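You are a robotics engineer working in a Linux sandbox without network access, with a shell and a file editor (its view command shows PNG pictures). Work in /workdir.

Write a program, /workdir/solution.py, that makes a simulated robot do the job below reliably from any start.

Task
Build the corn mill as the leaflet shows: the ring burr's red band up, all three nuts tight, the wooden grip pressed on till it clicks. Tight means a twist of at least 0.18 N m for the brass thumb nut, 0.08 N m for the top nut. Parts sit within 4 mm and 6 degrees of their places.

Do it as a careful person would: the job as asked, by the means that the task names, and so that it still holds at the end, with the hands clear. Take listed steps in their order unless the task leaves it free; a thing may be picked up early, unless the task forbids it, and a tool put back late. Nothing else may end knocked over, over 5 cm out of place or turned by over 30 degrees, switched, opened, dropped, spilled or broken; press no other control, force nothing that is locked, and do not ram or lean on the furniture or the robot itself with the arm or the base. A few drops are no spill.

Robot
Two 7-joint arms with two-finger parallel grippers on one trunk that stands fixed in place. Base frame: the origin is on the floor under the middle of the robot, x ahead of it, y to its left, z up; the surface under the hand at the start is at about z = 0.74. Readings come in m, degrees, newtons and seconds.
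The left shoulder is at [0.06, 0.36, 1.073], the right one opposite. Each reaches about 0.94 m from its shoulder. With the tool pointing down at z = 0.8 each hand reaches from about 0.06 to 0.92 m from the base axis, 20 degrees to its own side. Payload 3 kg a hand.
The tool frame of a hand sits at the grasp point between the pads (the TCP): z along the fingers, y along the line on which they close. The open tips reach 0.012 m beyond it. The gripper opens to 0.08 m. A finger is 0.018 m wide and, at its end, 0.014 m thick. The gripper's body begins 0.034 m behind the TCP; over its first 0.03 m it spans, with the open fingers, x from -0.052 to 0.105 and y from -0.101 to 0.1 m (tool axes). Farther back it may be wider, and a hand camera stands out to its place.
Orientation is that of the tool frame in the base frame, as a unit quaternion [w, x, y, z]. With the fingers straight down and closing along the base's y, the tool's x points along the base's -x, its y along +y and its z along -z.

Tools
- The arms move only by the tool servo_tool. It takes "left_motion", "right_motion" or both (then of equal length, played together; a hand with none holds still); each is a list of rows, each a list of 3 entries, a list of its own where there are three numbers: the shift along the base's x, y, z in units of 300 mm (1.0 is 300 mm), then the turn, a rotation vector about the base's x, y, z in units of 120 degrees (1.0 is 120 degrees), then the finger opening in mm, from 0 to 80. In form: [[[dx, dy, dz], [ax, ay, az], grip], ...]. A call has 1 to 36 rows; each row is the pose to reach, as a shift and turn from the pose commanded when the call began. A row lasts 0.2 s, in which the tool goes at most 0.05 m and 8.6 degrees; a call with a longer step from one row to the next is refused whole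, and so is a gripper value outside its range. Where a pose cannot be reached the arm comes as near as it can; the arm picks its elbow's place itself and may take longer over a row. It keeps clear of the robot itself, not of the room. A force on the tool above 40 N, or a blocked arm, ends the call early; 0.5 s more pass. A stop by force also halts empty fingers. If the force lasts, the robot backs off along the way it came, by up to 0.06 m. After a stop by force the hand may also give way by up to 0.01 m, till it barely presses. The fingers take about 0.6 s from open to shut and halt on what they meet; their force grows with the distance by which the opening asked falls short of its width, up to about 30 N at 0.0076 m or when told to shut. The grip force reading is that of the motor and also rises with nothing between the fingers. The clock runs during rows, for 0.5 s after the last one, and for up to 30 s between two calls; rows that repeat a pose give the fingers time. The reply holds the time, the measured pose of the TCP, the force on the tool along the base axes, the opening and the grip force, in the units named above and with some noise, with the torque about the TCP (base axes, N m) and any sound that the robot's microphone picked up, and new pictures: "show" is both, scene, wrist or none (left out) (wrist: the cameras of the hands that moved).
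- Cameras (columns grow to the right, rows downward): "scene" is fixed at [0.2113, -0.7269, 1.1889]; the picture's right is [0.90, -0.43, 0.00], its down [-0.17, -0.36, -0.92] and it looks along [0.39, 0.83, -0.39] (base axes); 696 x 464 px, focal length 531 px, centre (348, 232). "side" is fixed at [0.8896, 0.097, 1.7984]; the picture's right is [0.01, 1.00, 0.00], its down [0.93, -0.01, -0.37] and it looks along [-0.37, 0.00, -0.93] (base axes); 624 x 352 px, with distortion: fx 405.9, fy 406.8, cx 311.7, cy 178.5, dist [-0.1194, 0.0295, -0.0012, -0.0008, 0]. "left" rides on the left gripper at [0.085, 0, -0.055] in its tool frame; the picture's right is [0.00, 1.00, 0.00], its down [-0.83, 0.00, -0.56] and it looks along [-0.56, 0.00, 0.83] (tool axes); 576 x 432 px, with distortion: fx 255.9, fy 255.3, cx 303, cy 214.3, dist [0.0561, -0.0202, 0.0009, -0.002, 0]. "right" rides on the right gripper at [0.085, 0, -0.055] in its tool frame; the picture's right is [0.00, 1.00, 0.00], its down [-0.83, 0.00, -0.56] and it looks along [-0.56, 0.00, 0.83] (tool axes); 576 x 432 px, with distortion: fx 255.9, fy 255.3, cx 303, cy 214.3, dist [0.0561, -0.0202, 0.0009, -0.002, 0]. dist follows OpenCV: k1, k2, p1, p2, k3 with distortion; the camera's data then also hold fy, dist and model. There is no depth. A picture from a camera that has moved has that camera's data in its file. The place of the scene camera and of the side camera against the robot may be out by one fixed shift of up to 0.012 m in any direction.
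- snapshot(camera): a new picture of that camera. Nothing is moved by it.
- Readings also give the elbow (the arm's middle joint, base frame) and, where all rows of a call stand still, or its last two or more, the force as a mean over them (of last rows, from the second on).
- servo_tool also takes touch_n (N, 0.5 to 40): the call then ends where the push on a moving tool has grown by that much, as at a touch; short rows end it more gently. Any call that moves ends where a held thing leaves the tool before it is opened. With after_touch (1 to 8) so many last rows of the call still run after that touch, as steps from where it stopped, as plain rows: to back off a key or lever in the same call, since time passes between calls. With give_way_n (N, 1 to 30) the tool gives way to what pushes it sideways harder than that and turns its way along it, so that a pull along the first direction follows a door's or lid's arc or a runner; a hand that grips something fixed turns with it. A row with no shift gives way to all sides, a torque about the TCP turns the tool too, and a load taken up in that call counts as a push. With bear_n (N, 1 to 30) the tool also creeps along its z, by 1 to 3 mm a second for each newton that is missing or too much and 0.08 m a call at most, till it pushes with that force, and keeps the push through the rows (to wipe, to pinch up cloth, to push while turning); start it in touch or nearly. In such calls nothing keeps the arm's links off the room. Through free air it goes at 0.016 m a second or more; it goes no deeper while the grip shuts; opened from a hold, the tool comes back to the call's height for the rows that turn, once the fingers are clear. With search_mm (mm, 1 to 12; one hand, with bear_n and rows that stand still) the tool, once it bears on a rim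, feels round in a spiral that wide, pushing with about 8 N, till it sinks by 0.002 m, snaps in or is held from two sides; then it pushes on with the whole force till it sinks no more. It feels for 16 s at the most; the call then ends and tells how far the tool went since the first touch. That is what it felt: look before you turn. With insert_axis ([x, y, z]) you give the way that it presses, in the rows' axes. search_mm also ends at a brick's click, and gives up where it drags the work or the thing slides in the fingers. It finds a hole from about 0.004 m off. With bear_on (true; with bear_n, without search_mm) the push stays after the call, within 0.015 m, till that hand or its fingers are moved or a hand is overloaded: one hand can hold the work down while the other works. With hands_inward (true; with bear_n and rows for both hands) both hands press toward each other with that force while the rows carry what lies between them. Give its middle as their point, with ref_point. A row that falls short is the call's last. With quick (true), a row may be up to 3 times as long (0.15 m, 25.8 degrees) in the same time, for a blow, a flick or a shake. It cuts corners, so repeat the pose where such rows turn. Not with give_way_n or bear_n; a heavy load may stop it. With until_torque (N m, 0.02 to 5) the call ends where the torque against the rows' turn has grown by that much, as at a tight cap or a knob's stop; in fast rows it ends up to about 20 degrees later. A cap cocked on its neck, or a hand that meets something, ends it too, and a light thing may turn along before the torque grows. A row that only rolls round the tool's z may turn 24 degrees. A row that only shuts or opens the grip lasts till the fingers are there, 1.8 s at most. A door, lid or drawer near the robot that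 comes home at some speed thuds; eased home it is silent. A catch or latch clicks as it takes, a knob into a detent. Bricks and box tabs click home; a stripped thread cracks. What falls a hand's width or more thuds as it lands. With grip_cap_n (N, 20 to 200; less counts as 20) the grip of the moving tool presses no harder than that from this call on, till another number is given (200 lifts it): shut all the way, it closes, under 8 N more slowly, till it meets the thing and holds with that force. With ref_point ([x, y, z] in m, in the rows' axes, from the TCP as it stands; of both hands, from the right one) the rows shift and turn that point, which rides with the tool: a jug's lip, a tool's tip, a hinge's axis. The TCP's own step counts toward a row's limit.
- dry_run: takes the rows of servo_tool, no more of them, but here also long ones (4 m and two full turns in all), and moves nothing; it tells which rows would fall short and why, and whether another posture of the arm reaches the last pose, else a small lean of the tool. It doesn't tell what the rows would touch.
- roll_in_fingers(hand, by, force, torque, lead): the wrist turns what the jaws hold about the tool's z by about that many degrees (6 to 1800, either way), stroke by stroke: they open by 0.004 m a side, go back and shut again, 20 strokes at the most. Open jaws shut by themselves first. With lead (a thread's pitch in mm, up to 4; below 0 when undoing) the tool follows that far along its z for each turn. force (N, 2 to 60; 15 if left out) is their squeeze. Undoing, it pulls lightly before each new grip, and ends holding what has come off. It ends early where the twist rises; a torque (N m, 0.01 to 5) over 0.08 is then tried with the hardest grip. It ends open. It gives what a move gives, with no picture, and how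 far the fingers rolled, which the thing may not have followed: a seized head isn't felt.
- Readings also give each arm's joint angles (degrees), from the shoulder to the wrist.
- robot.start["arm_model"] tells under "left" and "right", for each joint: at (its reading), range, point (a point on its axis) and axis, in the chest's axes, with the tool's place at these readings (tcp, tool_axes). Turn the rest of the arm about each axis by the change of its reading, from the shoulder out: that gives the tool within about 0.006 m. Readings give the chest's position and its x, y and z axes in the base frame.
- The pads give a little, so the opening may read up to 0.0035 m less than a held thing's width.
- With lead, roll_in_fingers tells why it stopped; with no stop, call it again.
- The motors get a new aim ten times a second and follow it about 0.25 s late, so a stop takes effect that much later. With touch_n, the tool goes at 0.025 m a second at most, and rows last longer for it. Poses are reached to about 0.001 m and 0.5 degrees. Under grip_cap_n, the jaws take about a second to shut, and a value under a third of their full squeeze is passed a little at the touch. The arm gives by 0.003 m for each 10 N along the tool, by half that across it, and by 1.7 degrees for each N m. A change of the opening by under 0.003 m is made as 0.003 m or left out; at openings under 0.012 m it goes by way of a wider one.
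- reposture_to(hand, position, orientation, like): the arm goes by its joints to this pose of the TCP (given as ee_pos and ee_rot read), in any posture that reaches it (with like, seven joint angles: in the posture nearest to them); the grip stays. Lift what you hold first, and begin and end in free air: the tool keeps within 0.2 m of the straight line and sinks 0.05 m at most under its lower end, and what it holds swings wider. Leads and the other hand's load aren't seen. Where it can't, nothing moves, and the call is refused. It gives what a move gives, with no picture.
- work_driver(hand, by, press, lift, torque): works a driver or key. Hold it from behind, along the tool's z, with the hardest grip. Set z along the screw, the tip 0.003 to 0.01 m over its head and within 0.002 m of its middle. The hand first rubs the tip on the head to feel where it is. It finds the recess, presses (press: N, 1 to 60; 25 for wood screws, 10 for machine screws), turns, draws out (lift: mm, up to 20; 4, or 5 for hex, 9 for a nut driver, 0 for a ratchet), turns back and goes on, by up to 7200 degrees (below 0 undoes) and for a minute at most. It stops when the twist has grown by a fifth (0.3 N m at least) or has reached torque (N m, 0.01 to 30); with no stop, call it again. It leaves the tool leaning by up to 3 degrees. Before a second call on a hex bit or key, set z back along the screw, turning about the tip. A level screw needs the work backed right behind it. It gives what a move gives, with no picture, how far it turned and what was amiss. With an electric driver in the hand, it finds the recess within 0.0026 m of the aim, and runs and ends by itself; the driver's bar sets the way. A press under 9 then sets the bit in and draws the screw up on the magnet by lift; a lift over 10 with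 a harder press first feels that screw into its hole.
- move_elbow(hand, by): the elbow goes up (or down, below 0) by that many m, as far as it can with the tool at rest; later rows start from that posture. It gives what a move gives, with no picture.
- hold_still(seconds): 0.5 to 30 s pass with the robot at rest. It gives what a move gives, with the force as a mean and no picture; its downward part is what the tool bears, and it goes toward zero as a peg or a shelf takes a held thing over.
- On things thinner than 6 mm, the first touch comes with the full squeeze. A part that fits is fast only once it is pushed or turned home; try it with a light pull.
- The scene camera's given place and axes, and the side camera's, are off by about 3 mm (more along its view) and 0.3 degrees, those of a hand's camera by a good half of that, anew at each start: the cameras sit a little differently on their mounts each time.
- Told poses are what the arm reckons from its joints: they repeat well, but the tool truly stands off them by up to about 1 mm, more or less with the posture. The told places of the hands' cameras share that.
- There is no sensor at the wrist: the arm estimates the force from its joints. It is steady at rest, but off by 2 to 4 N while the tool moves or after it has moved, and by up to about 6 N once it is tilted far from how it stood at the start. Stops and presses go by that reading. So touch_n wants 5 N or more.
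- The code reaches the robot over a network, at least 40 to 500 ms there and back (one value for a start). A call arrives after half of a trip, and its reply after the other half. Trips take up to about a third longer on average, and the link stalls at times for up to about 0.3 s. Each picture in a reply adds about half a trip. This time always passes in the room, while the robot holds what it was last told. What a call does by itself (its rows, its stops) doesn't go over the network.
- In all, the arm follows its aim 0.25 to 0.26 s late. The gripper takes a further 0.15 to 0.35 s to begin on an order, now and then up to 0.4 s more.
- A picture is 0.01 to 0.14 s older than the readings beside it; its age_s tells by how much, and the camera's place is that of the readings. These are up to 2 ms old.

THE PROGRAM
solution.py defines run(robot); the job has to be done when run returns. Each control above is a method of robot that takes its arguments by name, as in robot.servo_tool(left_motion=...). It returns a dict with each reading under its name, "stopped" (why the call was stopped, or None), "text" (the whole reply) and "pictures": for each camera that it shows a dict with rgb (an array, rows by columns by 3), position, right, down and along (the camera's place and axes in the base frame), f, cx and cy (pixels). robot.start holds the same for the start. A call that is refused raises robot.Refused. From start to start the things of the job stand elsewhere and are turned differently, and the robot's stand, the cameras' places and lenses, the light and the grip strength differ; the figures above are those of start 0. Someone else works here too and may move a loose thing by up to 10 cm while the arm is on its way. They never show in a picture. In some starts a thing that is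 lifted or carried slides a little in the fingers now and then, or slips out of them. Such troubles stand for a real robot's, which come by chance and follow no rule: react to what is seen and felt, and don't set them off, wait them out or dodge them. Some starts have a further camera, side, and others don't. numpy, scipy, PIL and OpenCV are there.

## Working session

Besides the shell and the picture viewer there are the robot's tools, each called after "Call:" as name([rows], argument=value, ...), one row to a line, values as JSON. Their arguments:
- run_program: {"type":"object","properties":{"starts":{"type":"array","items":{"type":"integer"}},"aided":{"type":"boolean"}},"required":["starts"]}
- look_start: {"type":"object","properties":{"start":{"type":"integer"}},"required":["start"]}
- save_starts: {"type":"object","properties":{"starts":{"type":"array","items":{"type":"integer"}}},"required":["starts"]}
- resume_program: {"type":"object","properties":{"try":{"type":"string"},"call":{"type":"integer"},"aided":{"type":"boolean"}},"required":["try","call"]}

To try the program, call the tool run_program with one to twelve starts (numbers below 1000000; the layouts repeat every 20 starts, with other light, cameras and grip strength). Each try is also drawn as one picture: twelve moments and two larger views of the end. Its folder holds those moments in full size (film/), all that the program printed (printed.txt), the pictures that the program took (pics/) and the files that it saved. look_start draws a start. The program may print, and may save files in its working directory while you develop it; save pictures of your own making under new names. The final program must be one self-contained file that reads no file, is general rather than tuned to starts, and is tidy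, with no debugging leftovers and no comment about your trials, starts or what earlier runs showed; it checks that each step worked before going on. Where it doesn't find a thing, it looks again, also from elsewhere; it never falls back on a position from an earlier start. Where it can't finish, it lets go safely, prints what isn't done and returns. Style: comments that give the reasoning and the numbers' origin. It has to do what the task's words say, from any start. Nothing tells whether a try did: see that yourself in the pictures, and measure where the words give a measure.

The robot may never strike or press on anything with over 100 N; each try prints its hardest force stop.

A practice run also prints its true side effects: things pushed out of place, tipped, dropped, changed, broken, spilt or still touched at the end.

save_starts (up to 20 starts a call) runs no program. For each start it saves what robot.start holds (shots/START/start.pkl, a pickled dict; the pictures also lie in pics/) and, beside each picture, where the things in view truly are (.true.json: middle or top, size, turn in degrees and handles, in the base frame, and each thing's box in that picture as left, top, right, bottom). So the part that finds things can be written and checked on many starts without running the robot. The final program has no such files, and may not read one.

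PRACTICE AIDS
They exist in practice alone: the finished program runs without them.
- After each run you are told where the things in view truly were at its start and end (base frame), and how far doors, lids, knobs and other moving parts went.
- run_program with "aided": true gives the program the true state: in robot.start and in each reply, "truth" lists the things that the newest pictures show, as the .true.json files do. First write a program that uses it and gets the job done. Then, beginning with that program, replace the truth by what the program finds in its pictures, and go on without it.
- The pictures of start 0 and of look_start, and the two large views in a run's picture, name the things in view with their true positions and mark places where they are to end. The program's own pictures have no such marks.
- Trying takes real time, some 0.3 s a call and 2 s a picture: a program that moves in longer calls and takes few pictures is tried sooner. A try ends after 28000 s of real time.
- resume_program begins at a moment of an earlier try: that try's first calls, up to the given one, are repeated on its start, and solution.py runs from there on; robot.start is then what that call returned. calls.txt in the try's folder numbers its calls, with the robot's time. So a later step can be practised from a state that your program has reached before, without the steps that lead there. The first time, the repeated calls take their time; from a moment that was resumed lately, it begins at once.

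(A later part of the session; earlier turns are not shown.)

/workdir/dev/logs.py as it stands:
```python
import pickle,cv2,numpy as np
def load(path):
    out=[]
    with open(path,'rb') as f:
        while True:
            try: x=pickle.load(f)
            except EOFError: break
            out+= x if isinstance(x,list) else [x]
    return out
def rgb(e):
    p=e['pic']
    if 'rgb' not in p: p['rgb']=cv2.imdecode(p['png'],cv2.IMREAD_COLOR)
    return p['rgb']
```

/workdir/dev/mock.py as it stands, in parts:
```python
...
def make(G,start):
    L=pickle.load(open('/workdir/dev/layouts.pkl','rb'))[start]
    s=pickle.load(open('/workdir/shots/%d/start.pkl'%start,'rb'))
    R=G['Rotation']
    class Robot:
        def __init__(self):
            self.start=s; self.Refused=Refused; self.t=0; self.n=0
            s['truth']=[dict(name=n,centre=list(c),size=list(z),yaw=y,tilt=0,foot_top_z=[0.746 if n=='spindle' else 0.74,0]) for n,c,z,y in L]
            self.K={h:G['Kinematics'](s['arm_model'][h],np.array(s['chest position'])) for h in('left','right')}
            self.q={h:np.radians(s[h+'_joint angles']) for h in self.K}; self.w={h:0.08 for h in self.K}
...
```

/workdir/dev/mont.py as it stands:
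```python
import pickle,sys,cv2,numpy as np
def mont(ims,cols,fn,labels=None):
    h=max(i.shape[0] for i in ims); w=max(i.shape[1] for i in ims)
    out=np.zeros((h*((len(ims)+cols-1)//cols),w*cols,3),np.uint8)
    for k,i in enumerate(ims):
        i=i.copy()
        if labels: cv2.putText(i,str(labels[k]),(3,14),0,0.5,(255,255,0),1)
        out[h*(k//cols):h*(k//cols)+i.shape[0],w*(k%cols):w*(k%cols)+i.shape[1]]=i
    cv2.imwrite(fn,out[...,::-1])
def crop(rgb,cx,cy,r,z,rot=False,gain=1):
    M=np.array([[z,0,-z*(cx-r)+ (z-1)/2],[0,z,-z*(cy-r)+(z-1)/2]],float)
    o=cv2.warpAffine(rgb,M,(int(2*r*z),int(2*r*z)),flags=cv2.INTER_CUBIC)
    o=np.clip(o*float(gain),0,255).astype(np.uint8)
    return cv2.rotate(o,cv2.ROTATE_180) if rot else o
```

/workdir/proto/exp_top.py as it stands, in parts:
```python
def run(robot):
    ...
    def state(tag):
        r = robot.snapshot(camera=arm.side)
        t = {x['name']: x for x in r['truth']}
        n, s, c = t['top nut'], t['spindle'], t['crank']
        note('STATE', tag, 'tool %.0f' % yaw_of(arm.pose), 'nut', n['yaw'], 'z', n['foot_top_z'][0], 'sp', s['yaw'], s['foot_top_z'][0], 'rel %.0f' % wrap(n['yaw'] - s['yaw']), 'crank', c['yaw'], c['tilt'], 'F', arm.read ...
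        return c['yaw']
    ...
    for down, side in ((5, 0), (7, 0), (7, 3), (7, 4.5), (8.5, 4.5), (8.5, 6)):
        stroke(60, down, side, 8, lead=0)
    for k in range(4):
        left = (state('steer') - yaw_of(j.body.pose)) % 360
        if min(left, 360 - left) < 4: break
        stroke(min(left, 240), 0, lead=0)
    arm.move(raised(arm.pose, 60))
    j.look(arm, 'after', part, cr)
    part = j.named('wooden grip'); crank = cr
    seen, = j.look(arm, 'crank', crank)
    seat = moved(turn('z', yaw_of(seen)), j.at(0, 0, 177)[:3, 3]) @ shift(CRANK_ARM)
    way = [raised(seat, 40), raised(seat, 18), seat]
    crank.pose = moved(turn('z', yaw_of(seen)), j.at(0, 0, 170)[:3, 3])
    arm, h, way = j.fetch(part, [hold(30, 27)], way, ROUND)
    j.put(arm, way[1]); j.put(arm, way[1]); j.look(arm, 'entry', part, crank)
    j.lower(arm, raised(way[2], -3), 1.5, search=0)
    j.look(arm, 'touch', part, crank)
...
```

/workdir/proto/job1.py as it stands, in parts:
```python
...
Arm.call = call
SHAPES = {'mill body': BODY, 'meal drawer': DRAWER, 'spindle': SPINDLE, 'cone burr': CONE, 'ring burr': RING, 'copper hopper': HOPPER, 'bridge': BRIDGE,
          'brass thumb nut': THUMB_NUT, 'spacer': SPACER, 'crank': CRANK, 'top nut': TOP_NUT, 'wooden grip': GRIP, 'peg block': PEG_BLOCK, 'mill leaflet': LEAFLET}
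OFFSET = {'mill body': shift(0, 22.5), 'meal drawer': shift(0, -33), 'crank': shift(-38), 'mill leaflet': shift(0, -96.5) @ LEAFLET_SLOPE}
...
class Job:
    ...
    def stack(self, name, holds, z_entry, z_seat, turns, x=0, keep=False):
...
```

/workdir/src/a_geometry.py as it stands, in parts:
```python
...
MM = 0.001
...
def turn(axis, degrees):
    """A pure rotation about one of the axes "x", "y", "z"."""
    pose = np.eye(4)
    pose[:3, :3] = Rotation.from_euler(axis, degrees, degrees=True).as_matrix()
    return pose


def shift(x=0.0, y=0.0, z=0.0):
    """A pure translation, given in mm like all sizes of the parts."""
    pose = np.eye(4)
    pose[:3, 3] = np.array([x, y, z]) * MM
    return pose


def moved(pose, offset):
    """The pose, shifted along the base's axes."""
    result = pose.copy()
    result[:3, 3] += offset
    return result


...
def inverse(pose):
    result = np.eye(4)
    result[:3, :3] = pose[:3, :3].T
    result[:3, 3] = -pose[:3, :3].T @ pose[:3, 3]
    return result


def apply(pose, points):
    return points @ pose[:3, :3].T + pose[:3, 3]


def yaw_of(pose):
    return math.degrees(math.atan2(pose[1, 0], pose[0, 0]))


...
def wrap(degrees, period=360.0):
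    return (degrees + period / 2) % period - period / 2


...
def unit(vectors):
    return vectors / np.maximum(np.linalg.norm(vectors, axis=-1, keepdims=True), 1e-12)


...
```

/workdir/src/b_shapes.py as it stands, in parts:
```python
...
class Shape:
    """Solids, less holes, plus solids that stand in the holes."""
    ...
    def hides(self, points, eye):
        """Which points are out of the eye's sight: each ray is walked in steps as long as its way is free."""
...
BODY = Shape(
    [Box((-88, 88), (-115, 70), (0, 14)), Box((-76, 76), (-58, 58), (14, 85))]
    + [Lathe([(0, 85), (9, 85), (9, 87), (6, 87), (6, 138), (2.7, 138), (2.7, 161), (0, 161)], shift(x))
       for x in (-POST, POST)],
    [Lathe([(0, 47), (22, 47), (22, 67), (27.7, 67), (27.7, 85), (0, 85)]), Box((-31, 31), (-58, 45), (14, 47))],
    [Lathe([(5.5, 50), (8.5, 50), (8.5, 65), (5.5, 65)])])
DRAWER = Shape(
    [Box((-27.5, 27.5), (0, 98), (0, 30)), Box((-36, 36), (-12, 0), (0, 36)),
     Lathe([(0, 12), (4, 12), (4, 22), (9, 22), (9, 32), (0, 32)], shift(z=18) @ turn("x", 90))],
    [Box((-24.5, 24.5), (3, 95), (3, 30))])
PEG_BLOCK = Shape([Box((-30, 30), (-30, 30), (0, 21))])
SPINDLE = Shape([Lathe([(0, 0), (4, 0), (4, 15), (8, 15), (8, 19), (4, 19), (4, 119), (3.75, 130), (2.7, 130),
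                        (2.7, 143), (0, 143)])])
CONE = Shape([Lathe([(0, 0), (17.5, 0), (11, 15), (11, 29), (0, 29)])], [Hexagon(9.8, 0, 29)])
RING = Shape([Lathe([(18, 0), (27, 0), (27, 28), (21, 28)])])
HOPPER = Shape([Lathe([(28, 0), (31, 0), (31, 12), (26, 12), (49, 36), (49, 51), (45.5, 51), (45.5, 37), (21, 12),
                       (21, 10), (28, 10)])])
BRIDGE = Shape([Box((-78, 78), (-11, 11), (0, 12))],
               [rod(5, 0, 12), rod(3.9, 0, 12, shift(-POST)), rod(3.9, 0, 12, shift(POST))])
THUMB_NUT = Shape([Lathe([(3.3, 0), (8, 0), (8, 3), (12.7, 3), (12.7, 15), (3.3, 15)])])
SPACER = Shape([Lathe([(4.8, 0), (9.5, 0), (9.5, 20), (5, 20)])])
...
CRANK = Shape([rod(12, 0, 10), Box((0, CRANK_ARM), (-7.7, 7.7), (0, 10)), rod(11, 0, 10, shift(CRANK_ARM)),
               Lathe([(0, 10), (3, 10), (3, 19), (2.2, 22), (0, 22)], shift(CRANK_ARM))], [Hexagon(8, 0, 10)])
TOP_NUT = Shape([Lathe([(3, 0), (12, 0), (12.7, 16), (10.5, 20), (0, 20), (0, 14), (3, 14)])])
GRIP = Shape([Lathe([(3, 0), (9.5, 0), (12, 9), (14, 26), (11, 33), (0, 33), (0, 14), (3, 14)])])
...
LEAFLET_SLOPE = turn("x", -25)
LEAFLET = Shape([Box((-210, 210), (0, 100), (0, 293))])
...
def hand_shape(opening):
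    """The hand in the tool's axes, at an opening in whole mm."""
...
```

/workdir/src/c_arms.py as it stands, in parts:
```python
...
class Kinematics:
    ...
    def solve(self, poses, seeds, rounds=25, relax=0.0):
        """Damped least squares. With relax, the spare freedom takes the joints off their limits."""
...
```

View /workdir/v/c1.png

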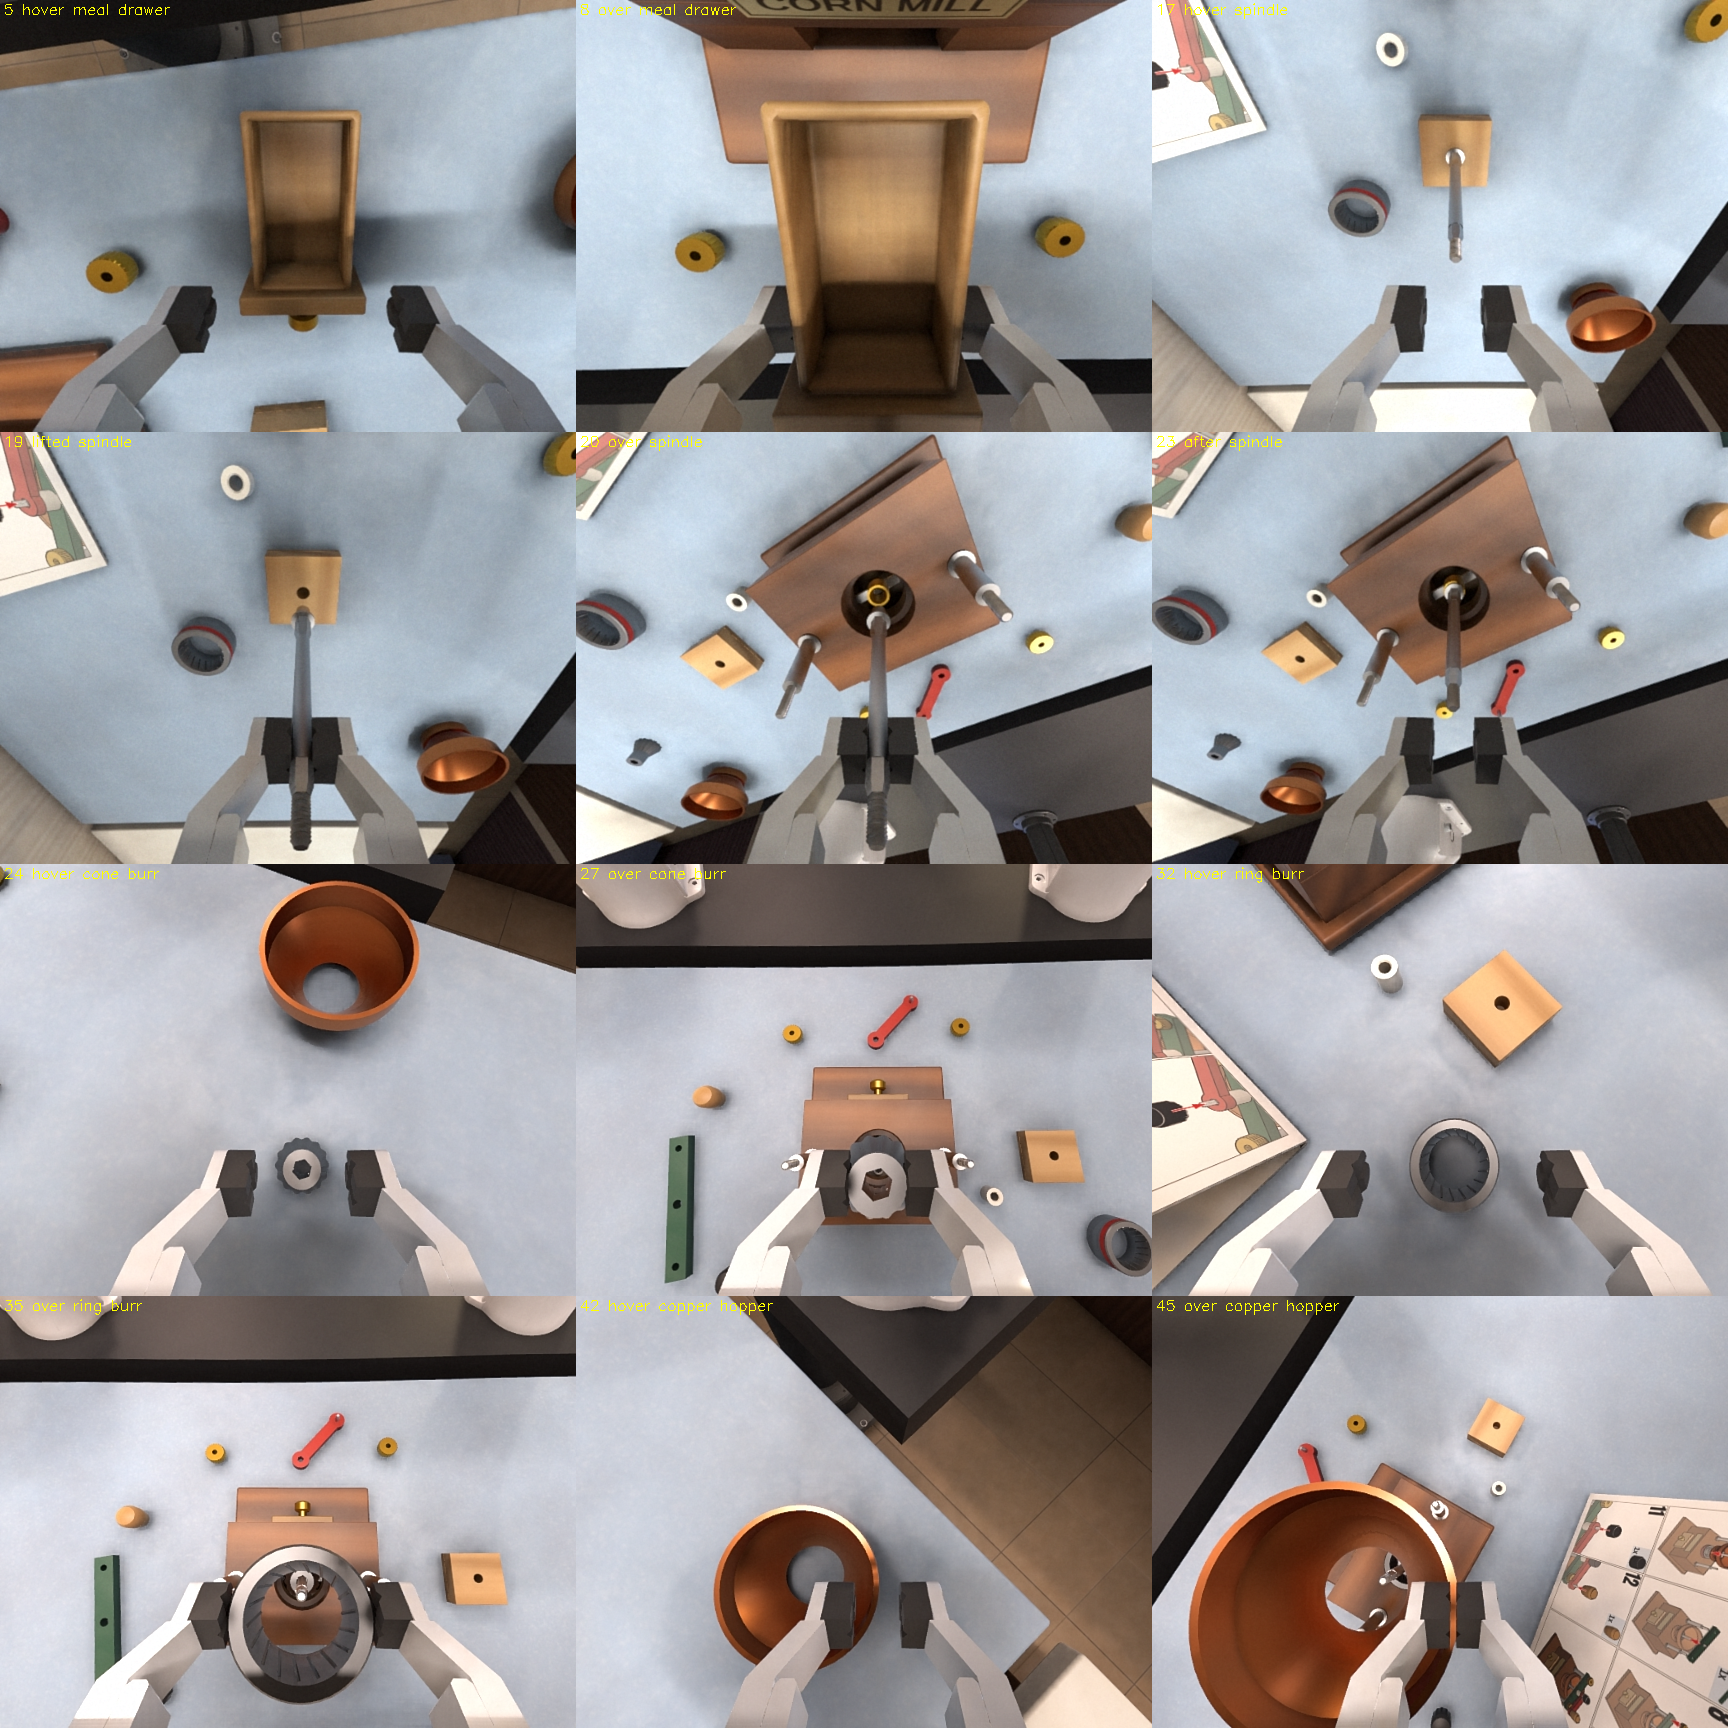

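```bash
cd /workdir && cat > src/e_fit.py <<'E'


# ---------------------------------------------------------------- pictures, and shapes fitted to their edges

class Picture:
    """A camera's picture. `covers` lists (shape, pose) of what may stand between the camera and a thing."""

    def __init__(self, shot, pose, covers=()):
        self.rgb = shot["rgb"].astype(np.float32)
        self.pose, self.eye, self.covers = pose, pose[:3, 3], list(covers)
        self.lens = np.array([[shot["f"], 0, shot["cx"]], [0, shot.get("fy", shot["f"]), shot["cy"]], [0, 0, 1]])
        self.distortion = np.array(shot.get("dist", np.zeros(5)), float)
        self.size = np.array(self.rgb.shape[1::-1])

    def project(self, points):
        local = (points - self.eye) @ self.pose[:3, :3]
        depth = np.maximum(local[..., 2], 1e-3)
        x, y = local[..., 0] / depth, local[..., 1] / depth
        k1, k2, p1, p2, k3 = self.distortion
        r2 = np.minimum(x * x + y * y, 3)  # far outside the picture the lens model would fold back
        scale = 1 + r2 * (k1 + r2 * (k2 + r2 * k3))
        bent = np.stack([x * scale + 2 * p1 * x * y + p2 * (r2 + 2 * x * x),
                         y * scale + 2 * p2 * x * y + p1 * (r2 + 2 * y * y)], -1)
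        return bent * np.diag(self.lens)[:2] + self.lens[:2, 2]

    def on_plane(self, pixels, height):
        """Where the pixels' rays meet a level plane."""
        flat = cv2.undistortPoints(np.array(pixels, float).reshape(-1, 1, 2), self.lens, self.distortion)[:, 0]
        rays = np.c_[flat, np.ones(len(flat))] @ self.pose[:3, :3].T
        return self.eye + rays * (height - self.eye[2]) / np.minimum(rays[:, 2:], -1e-3)

    def pixel_size(self, point):
        return np.linalg.norm(point - self.eye) / self.lens[0, 0]

    def shows(self, points, covers=()):
        """Which points lie in the frame with nothing in front of them."""
        pixels = self.project(points)
        seen = ((pixels > 4) & (pixels < self.size - 5)).all(1) & ((points - self.eye) @ self.pose[:3, 2] > 0.02)
        for shape, pose in [*self.covers, *covers]:
            back = inverse(pose)
            seen[seen] = ~shape.hides(apply(back, points[seen]), apply(back, self.eye))
        return seen

    @staticmethod
    def sample(image, pixels):
        flat = pixels.reshape(-1, pixels.shape[-2], 2).astype(np.float32)
        found = cv2.remap(image, flat, None, cv2.INTER_LINEAR, borderMode=cv2.BORDER_REPLICATE)
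        return found.reshape(pixels.shape[:-1] + image.shape[2:])

    @cached_property
    def slopes(self):
        """The change of colour per pixel, to the right and downward, as a share of the brightness thereabouts."""
        smooth = cv2.GaussianBlur(self.rgb, (0, 0), 0.6)
        level = cv2.GaussianBlur(self.rgb.mean(2), (0, 0), 5)[..., None] + 40
        return [cv2.Scharr(smooth, -1, *way, scale=1 / 32) / level for way in ((1, 0), (0, 1))]

    def contrast(self, pixels, normals):
        """How strongly an edge with that normal shows at the pixels; an edge that runs otherwise counts for nothing."""
        right, down = (self.sample(slope, pixels) for slope in self.slopes)
        across = np.linalg.norm(right * normals[..., :1] + down * normals[..., 1:], axis=-1)
        along = np.linalg.norm(right * normals[..., 1:] - down * normals[..., :1], axis=-1)
        return across, across > 2 * along

    @cached_property
    def ridges(self):
        """The sharp edges, thinned to lines, with strengths from 0 to 1, sorted into eight maps by their direction."""
        right, down = self.slopes
        angle = 0.5 * np.arctan2(2 * (right * down).sum(2), (right * right - down * down).sum(2))
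        size = np.sqrt((right * right + down * down).sum(2))
        grid, normal = np.indices(size.shape)[::-1].transpose(1, 2, 0), np.stack([np.cos(angle), np.sin(angle)], -1)
        crest = size >= np.maximum(self.sample(size, grid + normal), self.sample(size, grid - normal))
        strength = np.where(crest, clarity(size), 0)
        off = np.abs(wrap(np.degrees(angle) - 22.5 * np.arange(8)[:, None, None], 180))
        return (strength * np.clip((33 - off) / 15, 0, 1)).astype(np.float32)

    @lru_cache(maxsize=4)
    def nearness(self, radius):
        """`ridges`, spread so that an edge still counts half at `radius` pixels from it."""
        maps = self.ridges
        kernel = cv2.getStructuringElement(cv2.MORPH_ELLIPSE, (2 * radius + 1,) * 2)
        return np.array([cv2.GaussianBlur(cv2.dilate(m, kernel), (0, 0), 0.6 * radius) for m in maps])


def clarity(contrast):
    """0 for the slopes of grain and soft shadows, toward 1 for the edges of things."""
    return contrast ** 2 / (contrast ** 2 + 0.04 ** 2)


class Outline:
    """The edges of a shape that a picture should show while the shape is near the given pose."""

    def __init__(self, picture, shape, pose, covers=(), spacing=3.0):
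        self.picture = picture
        step = spacing * picture.pixel_size(apply(pose, shape.middle))
        edges = shape.edges(apply(inverse(pose), picture.eye), step)
        self.edges = edges[picture.shows(apply(pose, edges[:, :3]), [(shape, pose), *covers])]

    def __len__(self):
        return len(self.edges)

    def draw(self, pose):
        """The edges' pixels and normals in the picture."""
        pixels = self.picture.project(apply(pose, self.edges[:, :3]))
        ahead = self.picture.project(apply(pose, self.edges[:, :3] + 0.1 * MM * self.edges[:, 3:]))
        return pixels, unit(ahead - pixels)[:, ::-1] * [1, -1]

    def find(self, pose, reach):
        """For each point the offset (pixels) along its normal to the likeliest edge, and how clear that edge is."""
        pixels, normals = self.draw(pose)
        steps = np.arange(-reach - 0.5, reach + 0.6, 0.5)
        across, straight = self.picture.contrast(pixels[:, None] + steps[:, None] * normals[:, None], normals[:, None])
        before, here, after = across[:, :-2], across[:, 1:-1], across[:, 2:]
        clear = clarity(here) * ((here >= before) & (here > after) & straight[:, 1:-1])
        best = np.arange(len(pixels)), (clear * np.exp(-(steps[1:-1] / reach) ** 2)).argmax(1)
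        bend = np.minimum(before[best] - 2 * here[best] + after[best], -1e-9)
        return steps[1:-1][best[1]] + np.clip(0.25 * (before[best] - after[best]) / bend, -0.25, 0.25), clear[best]


def nudged(pose, change, frame):
    """The pose, shifted (mm) and turned (degrees) by six numbers along and about the axes of a frame."""
    step = shift(*change[:3])
    step[:3, :3] = Rotation.from_rotvec(change[3:], degrees=True).as_matrix()
    return frame @ step @ inverse(frame) @ pose


@dataclass
class Fit:
    pose: np.ndarray
    support: float  # the share of the expected edges that the pictures do show
    points: int  # how many edge points were expected


def fit(shape, pose, pictures, spread, covers=(), frame=None, prior=None, reaches=(4, 3, 2, 1.5, 1.5)):
    """Moves a shape till its edges lie on those in the pictures.

    `spread` tells how far (mm, degrees) it may well be from `prior` along and about each axis of `frame`, 0 for not
    at all. Both are the first pose unless they are given.
    """
    prior = pose if prior is None else prior
    frame = prior if frame is None else frame
    spread = np.array(spread, float)
    free = np.flatnonzero(spread)
    offset = inverse(frame) @ pose @ inverse(prior) @ frame
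    change = np.r_[offset[:3, 3] / MM, Rotation.from_matrix(offset[:3, :3]).as_rotvec(degrees=True)]
    for count, reach in enumerate(reaches):
        if count % 3 == 0:
            outlines = [o for o in (Outline(picture, shape, pose, covers) for picture in pictures) if len(o)]
            if not outlines:
                return Fit(pose, 0.0, 0)
        slopes = []
        for outline in outlines:
            pixels, normals = outline.draw(pose)
            tried = [outline.draw(nudged(prior, change + 0.05 * np.eye(6)[axis], frame))[0] for axis in free]
            slopes.append((((np.array(tried) - pixels) / 0.05) * normals).sum(2).T)
        slopes = np.vstack(slopes)
        offsets, clear = np.hstack([outline.find(pose, reach) for outline in outlines])
        step = np.zeros(len(free))
        for width in (reach, reach / 2, reach / 3):
            # Neighbouring points err alike, so each weighs as if it were good to 2 pixels only.
            weights = clear / (1 + ((offsets - slopes @ step) / width) ** 2) ** 2 / 2 ** 2
            step = np.linalg.solve((slopes.T * weights) @ slopes + np.diag(spread[free] ** -2),
                                   (slopes.T * weights) @ offsets - change[free] / spread[free] ** 2)
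        change[free] += step
        pose = nudged(prior, change, frame)
    return Fit(pose, float(np.mean(clear * np.exp(-((offsets - slopes @ step) / 1.2) ** 2))), len(clear))


def scan(shape, pose, pictures, reach, step, yaws=(0,), covers=(), axes=np.eye(3)[:2]):
    """Tries a shape all over a grid (mm, along two axes) and at several yaws. Gives the pose that meets most edges."""
    steps = np.arange(-round(reach / step), round(reach / step) + 1) * step * MM
    offsets = np.stack(np.meshgrid(steps, steps), -1).reshape(-1, 2) @ axes
    offsets = offsets[np.linalg.norm(offsets, axis=1) < (reach + step / 2) * MM]
    scores, drawn_at = [], None
    for yaw in yaws:
        turned = pose @ turn("z", yaw)
        if drawn_at is None or abs(yaw - drawn_at) > 20:
            outlines = [o for o in (Outline(picture, shape, turned, covers, 5) for picture in pictures) if len(o)]
            drawn_at = yaw
        total = np.zeros(len(offsets))
        for outline in outlines:
            picture, middle = outline.picture, apply(turned, shape.middle)
            maps = picture.nearness(max(1, round(0.6 * step * MM / picture.pixel_size(middle))))
            pixels, normals = outline.draw(turned)
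            way = np.rint(np.arctan2(normals[:, 1], normals[:, 0]) / (np.pi / 8)).astype(int) % 8
            points = apply(turned, outline.edges[:, :3])
            slopes = np.stack([picture.project(points + MM * axis) - pixels for axis in np.eye(3)]) / MM
            places = pixels + (offsets @ slopes.reshape(3, -1)).reshape(len(offsets), -1, 2)
            places = np.clip(places + 0.5, 0, picture.size - 1).astype(int)
            total += maps[way, places[..., 1], places[..., 0]].sum(1)
        scores.append(total / (10 + sum(map(len, outlines))))
    yaw, offset = np.unravel_index(np.argmax(scores), np.shape(scores))
    return moved(pose @ turn("z", yaws[yaw]), offsets[offset])
E
cat > dev/lib.py <<'E'
import sys,glob,types,pickle,os
sys.path.insert(0,'/workdir/dev')
_m=types.ModuleType('sol'); sys.modules['sol']=_m
for _f in sorted(glob.glob('/workdir/src/*.py')):
    exec(compile(open(_f).read(),_f,'exec'),_m.__dict__)
globals().update({k:v for k,v in _m.__dict__.items() if not k.startswith('__')})
SOL=_m
from logs import load,rgb
from mont import mont,crop
np.set_printoptions(suppress=True,precision=2,linewidth=200)
SHAPES = {'mill body': BODY, 'meal drawer': DRAWER, 'spindle': SPINDLE, 'cone burr': CONE, 'ring burr': RING, 'copper hopper': HOPPER, 'bridge': BRIDGE,
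          'brass thumb nut': THUMB_NUT, 'spacer': SPACER, 'crank': CRANK, 'top nut': TOP_NUT, 'wooden grip': GRIP, 'peg block': PEG_BLOCK, 'mill leaflet': LEAFLET}
OFFSET = {'mill body': shift(0, 22.5), 'meal drawer': shift(0, -33), 'crank': shift(-38), 'mill leaflet': shift(0, -96.5) @ LEAFLET_SLOPE}
def true_pose(t):
    return moved(turn('z', t['yaw']), [*t['centre'][:2], t['foot_top_z'][0]]) @ OFFSET.get(t['name'], np.eye(4))
STARTS=[101,103,111,124,135,147,157,169,178,199]
NOMINAL=np.eye(4); NOMINAL[:3,:3]=np.array([[0,1,0],[-0.827,0,-0.5623],[-0.5623,0,0.827]]).T; NOMINAL[:3,:3]=Rotation.from_matrix(NOMINAL[:3,:3]).as_matrix(); NOMINAL[:3,3]=[0.085,0,-0.055]
def told(p):
    T=np.eye(4); T[:3,:3]=Rotation.from_matrix(np.array([p['right'],p['down'],p['along']]).T).as_matrix(); T[:3,3]=p['position']; return T
def pic(e,mount=None,held=True):
    rgb(e); p=e['pic']
    if e['hand'] not in('left','right'): return Picture(p,told(p))
    cov=[(hand_shape(round(e['w'])),e['pose'])]
    if held and e['held']: cov.append((SHAPES[e['held']],e['pose']@e['in_hand']))
    return Picture(p,e['pose']@(NOMINAL if mount is None else mount),cov)
def overlay(P,items,z=3,box=None,gain=1.0):
    """items: (shape,pose,covers)"""
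    os_=[(Outline(P,s,T,c,4),T) for s,T,c in items]
    if box is None:
        px=np.vstack([o.draw(T)[0] for o,T in os_ if len(o)]); c=(px.min(0)+px.max(0))/2; r=(px.max(0)-px.min(0)).max()/2+6
    else: c,r=np.array(box[:2]),box[2]
    if z>40: z=z/(2*r)
    im=crop(np.clip(P.rgb*gain,0,255).astype(np.uint8),c[0],c[1],r,z)
    for o,T in os_:
        if not len(o): continue
        px,n=o.draw(T); off,cl=o.find(T,2)
        for p,a,b in zip(px,off,cl):
            q=((p-(c-r))*z+(z-1)/2)
            cv2.circle(im,tuple(np.rint(q*16).astype(int)),18,(0,255,0) if b>0.4 and abs(a)<0.7 else (255,0,255),-1,cv2.LINE_AA,4)
    return im
E
cat > /tmp/a.py <<'E'
import sys; sys.path.insert(0,'dev')
from lib import *
import time
L=load('runs/009_start101/log.pkl'); ims=[]
for i in (2,23,16,31):
    e=L[i]; P=pic(e); t=[t for t in e['truth'] if t['name']=='mill body'][0]
    T=true_pose(t); t0=time.time(); f=fit(BODY,T,[P],(5,5,3,0,0,3),reaches=(6,4,3,2,1.5,1.5)); print(i,(f.pose[:3,3]-T[:3,3])/MM,yaw_of(f.pose)-yaw_of(T),f.support,f.points,time.time()-t0)
    ims.append(overlay(P,[(BODY,f.pose,[])],800))
mont(ims,2,'v/o.png')
E
python3 /tmp/a.py
```

```text
2 [0. 0. 0.] 0.0 0.0 0 0.05314230918884277Traceback (most recent call last):
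  File "/tmp/a.py", line 8, in <module>
    ims.append(overlay(P,[(BODY,f.pose,[])],800))
               ~~~~~~~^^^^^^^^^^^^^^^^^^^^^^^^^^
  File "/workdir/dev/lib.py", line 30, in overlay
    px=np.vstack([o.draw(T)[0] for o,T in os_ if len(o)]); c=(px.min(0)+px.max(0))/2; r=(px.max(0)-px.min(0)).max()/2+6
    return _nx.concatenate(arrs, 0, dtype=dtype, casting=casting)
           ~~~~~~~~~~~~~~~^^^^^^^^^^^^^^^^^^^^^^^^^^^^^^^^^^^^^^^
ValueError: need at least one array to concatenate
```

View /workdir/v/o.png

```text
The path /workdir/v/o.png does not exist. Please provide a valid path.
```

```bash
cd /workdir && cat > /tmp/a.py <<'E'
import sys; sys.path.insert(0,'dev')
from lib import *
L=load('runs/009_start101/log.pkl'); ims=[]
for i,cx in ((24,240),(1,170),(17,270),(5,420)):
    e=L[i]; print(e['w']); im=crop(rgb(e),cx,345,90,5,gain=1.0)
    im=(255*(im/255.)**0.6).astype(np.uint8)
    ims.append(im)
mont(ims,2,'v/o.png')
E
python3 /tmp/a.py
```

```text
35.6
79.89999999999999
21.499999999999996
69.0
```

View /workdir/v/o.png

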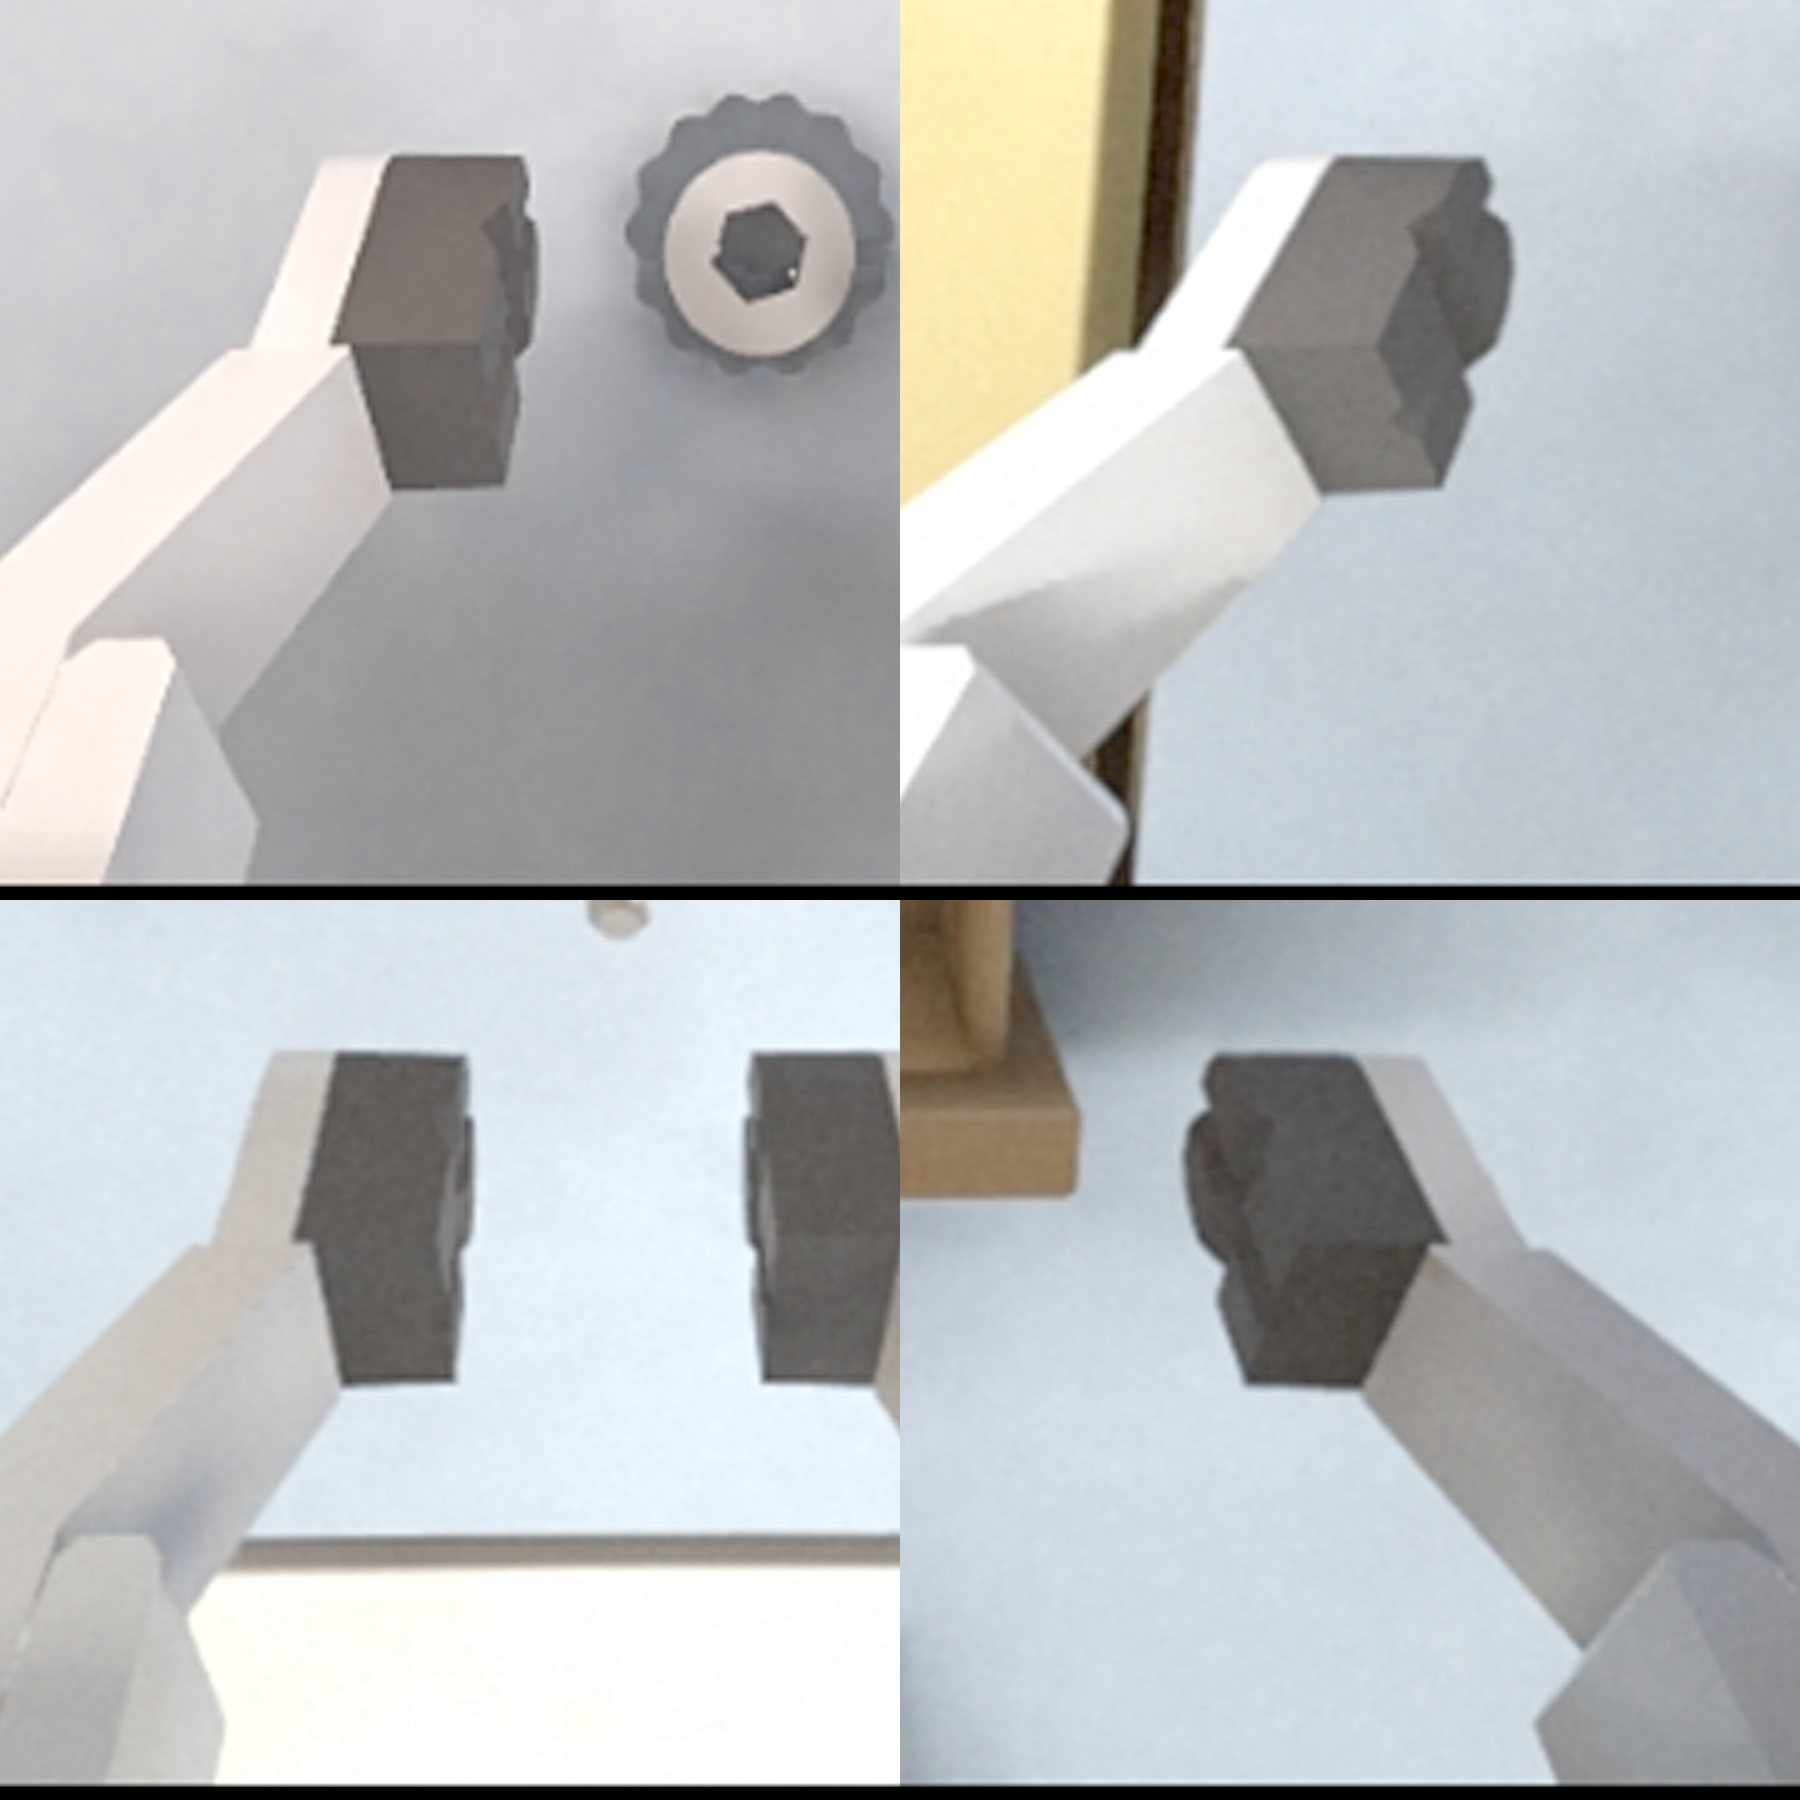

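```bash
cd /workdir && cat > /tmp/a.py <<'E'
import sys; sys.path.insert(0,'dev')
from lib import *
L=load('runs/009_start101/log.pkl')
A=[(167,286.4),(196.6,286.6),(152.4,287),(144.8,324.6),(148,324.4),(123,325.2),(164.4,353.8),(188.6,352.6),(93,384.4),(125.6,420)]
B=[(246.8,285.6),(273.4,286.2),(234.4,285.6),(239,323.2),(242.6,323.6),(218.4,324.2),(248.4,352.4),(271,351.6),(211,382.6),(225,420)]
from scipy.optimize import least_squares
rgb(L[1]); P=Picture(L[1]['pic'],NOMINAL)
for a,b in zip(A,B):
    def r(x): return np.r_[P.project((x-[0,79.9/2,0])*MM)-np.array(a)+.5,P.project((x-[0,21.5/2,0])*MM)-np.array(b)+.5]
    s=least_squares(r,[0,0,0.]); print(s.x,s.fun)
for a in [(40,432),(0,432),(10,420),(60,370)]:
    pass
ims=[]
for i in (1,17):
    e=L[i]; P=pic(e); H=hand_shape(round(e['w']))
    sh=Shape(H.solids[7:])
    g=np.indices((432,576))[::-1].reshape(2,-1).T
    pts=P.on_plane(g,0.74)
    back=inverse(e['pose']); h=sh.hides(apply(back,pts),apply(back,P.eye)).reshape(432,576)
    im=rgb(e).copy(); im[h^ndimage.binary_erosion(h)]=(255,0,0); ims.append(cv2.resize(im[250:],None,fx=2.5,fy=2.5))
mont(ims,1,'v/o.png')
E
python3 /tmp/a.py
```

```text
[  8.87 -10.42   9.83] [ 0.    0.04 -0.   -0.04]
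[ 6.48 -0.83 11.54] [ 0.    0.13 -0.   -0.13]
[ 10.47 -14.46   8.4 ] [-0.   -0.21  0.    0.22]
[10.17 -9.7  -6.24] [ 0.    0.06 -0.   -0.06]
[10.53 -8.46 -6.53] [ 0.01  0.35 -0.   -0.35]
[ 10.4  -16.04  -6.55] [ 0.01  0.34 -0.   -0.34]
[-7.18 -8.69 -6.19] [ 0.    0.02 -0.   -0.02]
[-8.12 -0.86 -5.47] [ 0.    0.09 -0.   -0.09]
[ 12.21 -12.69 -23.76] [ 0.01  0.3  -0.01 -0.3 ]
[ -9.97 -12.62 -24.12] [ 0.02  0.93 -0.01 -0.93]
```

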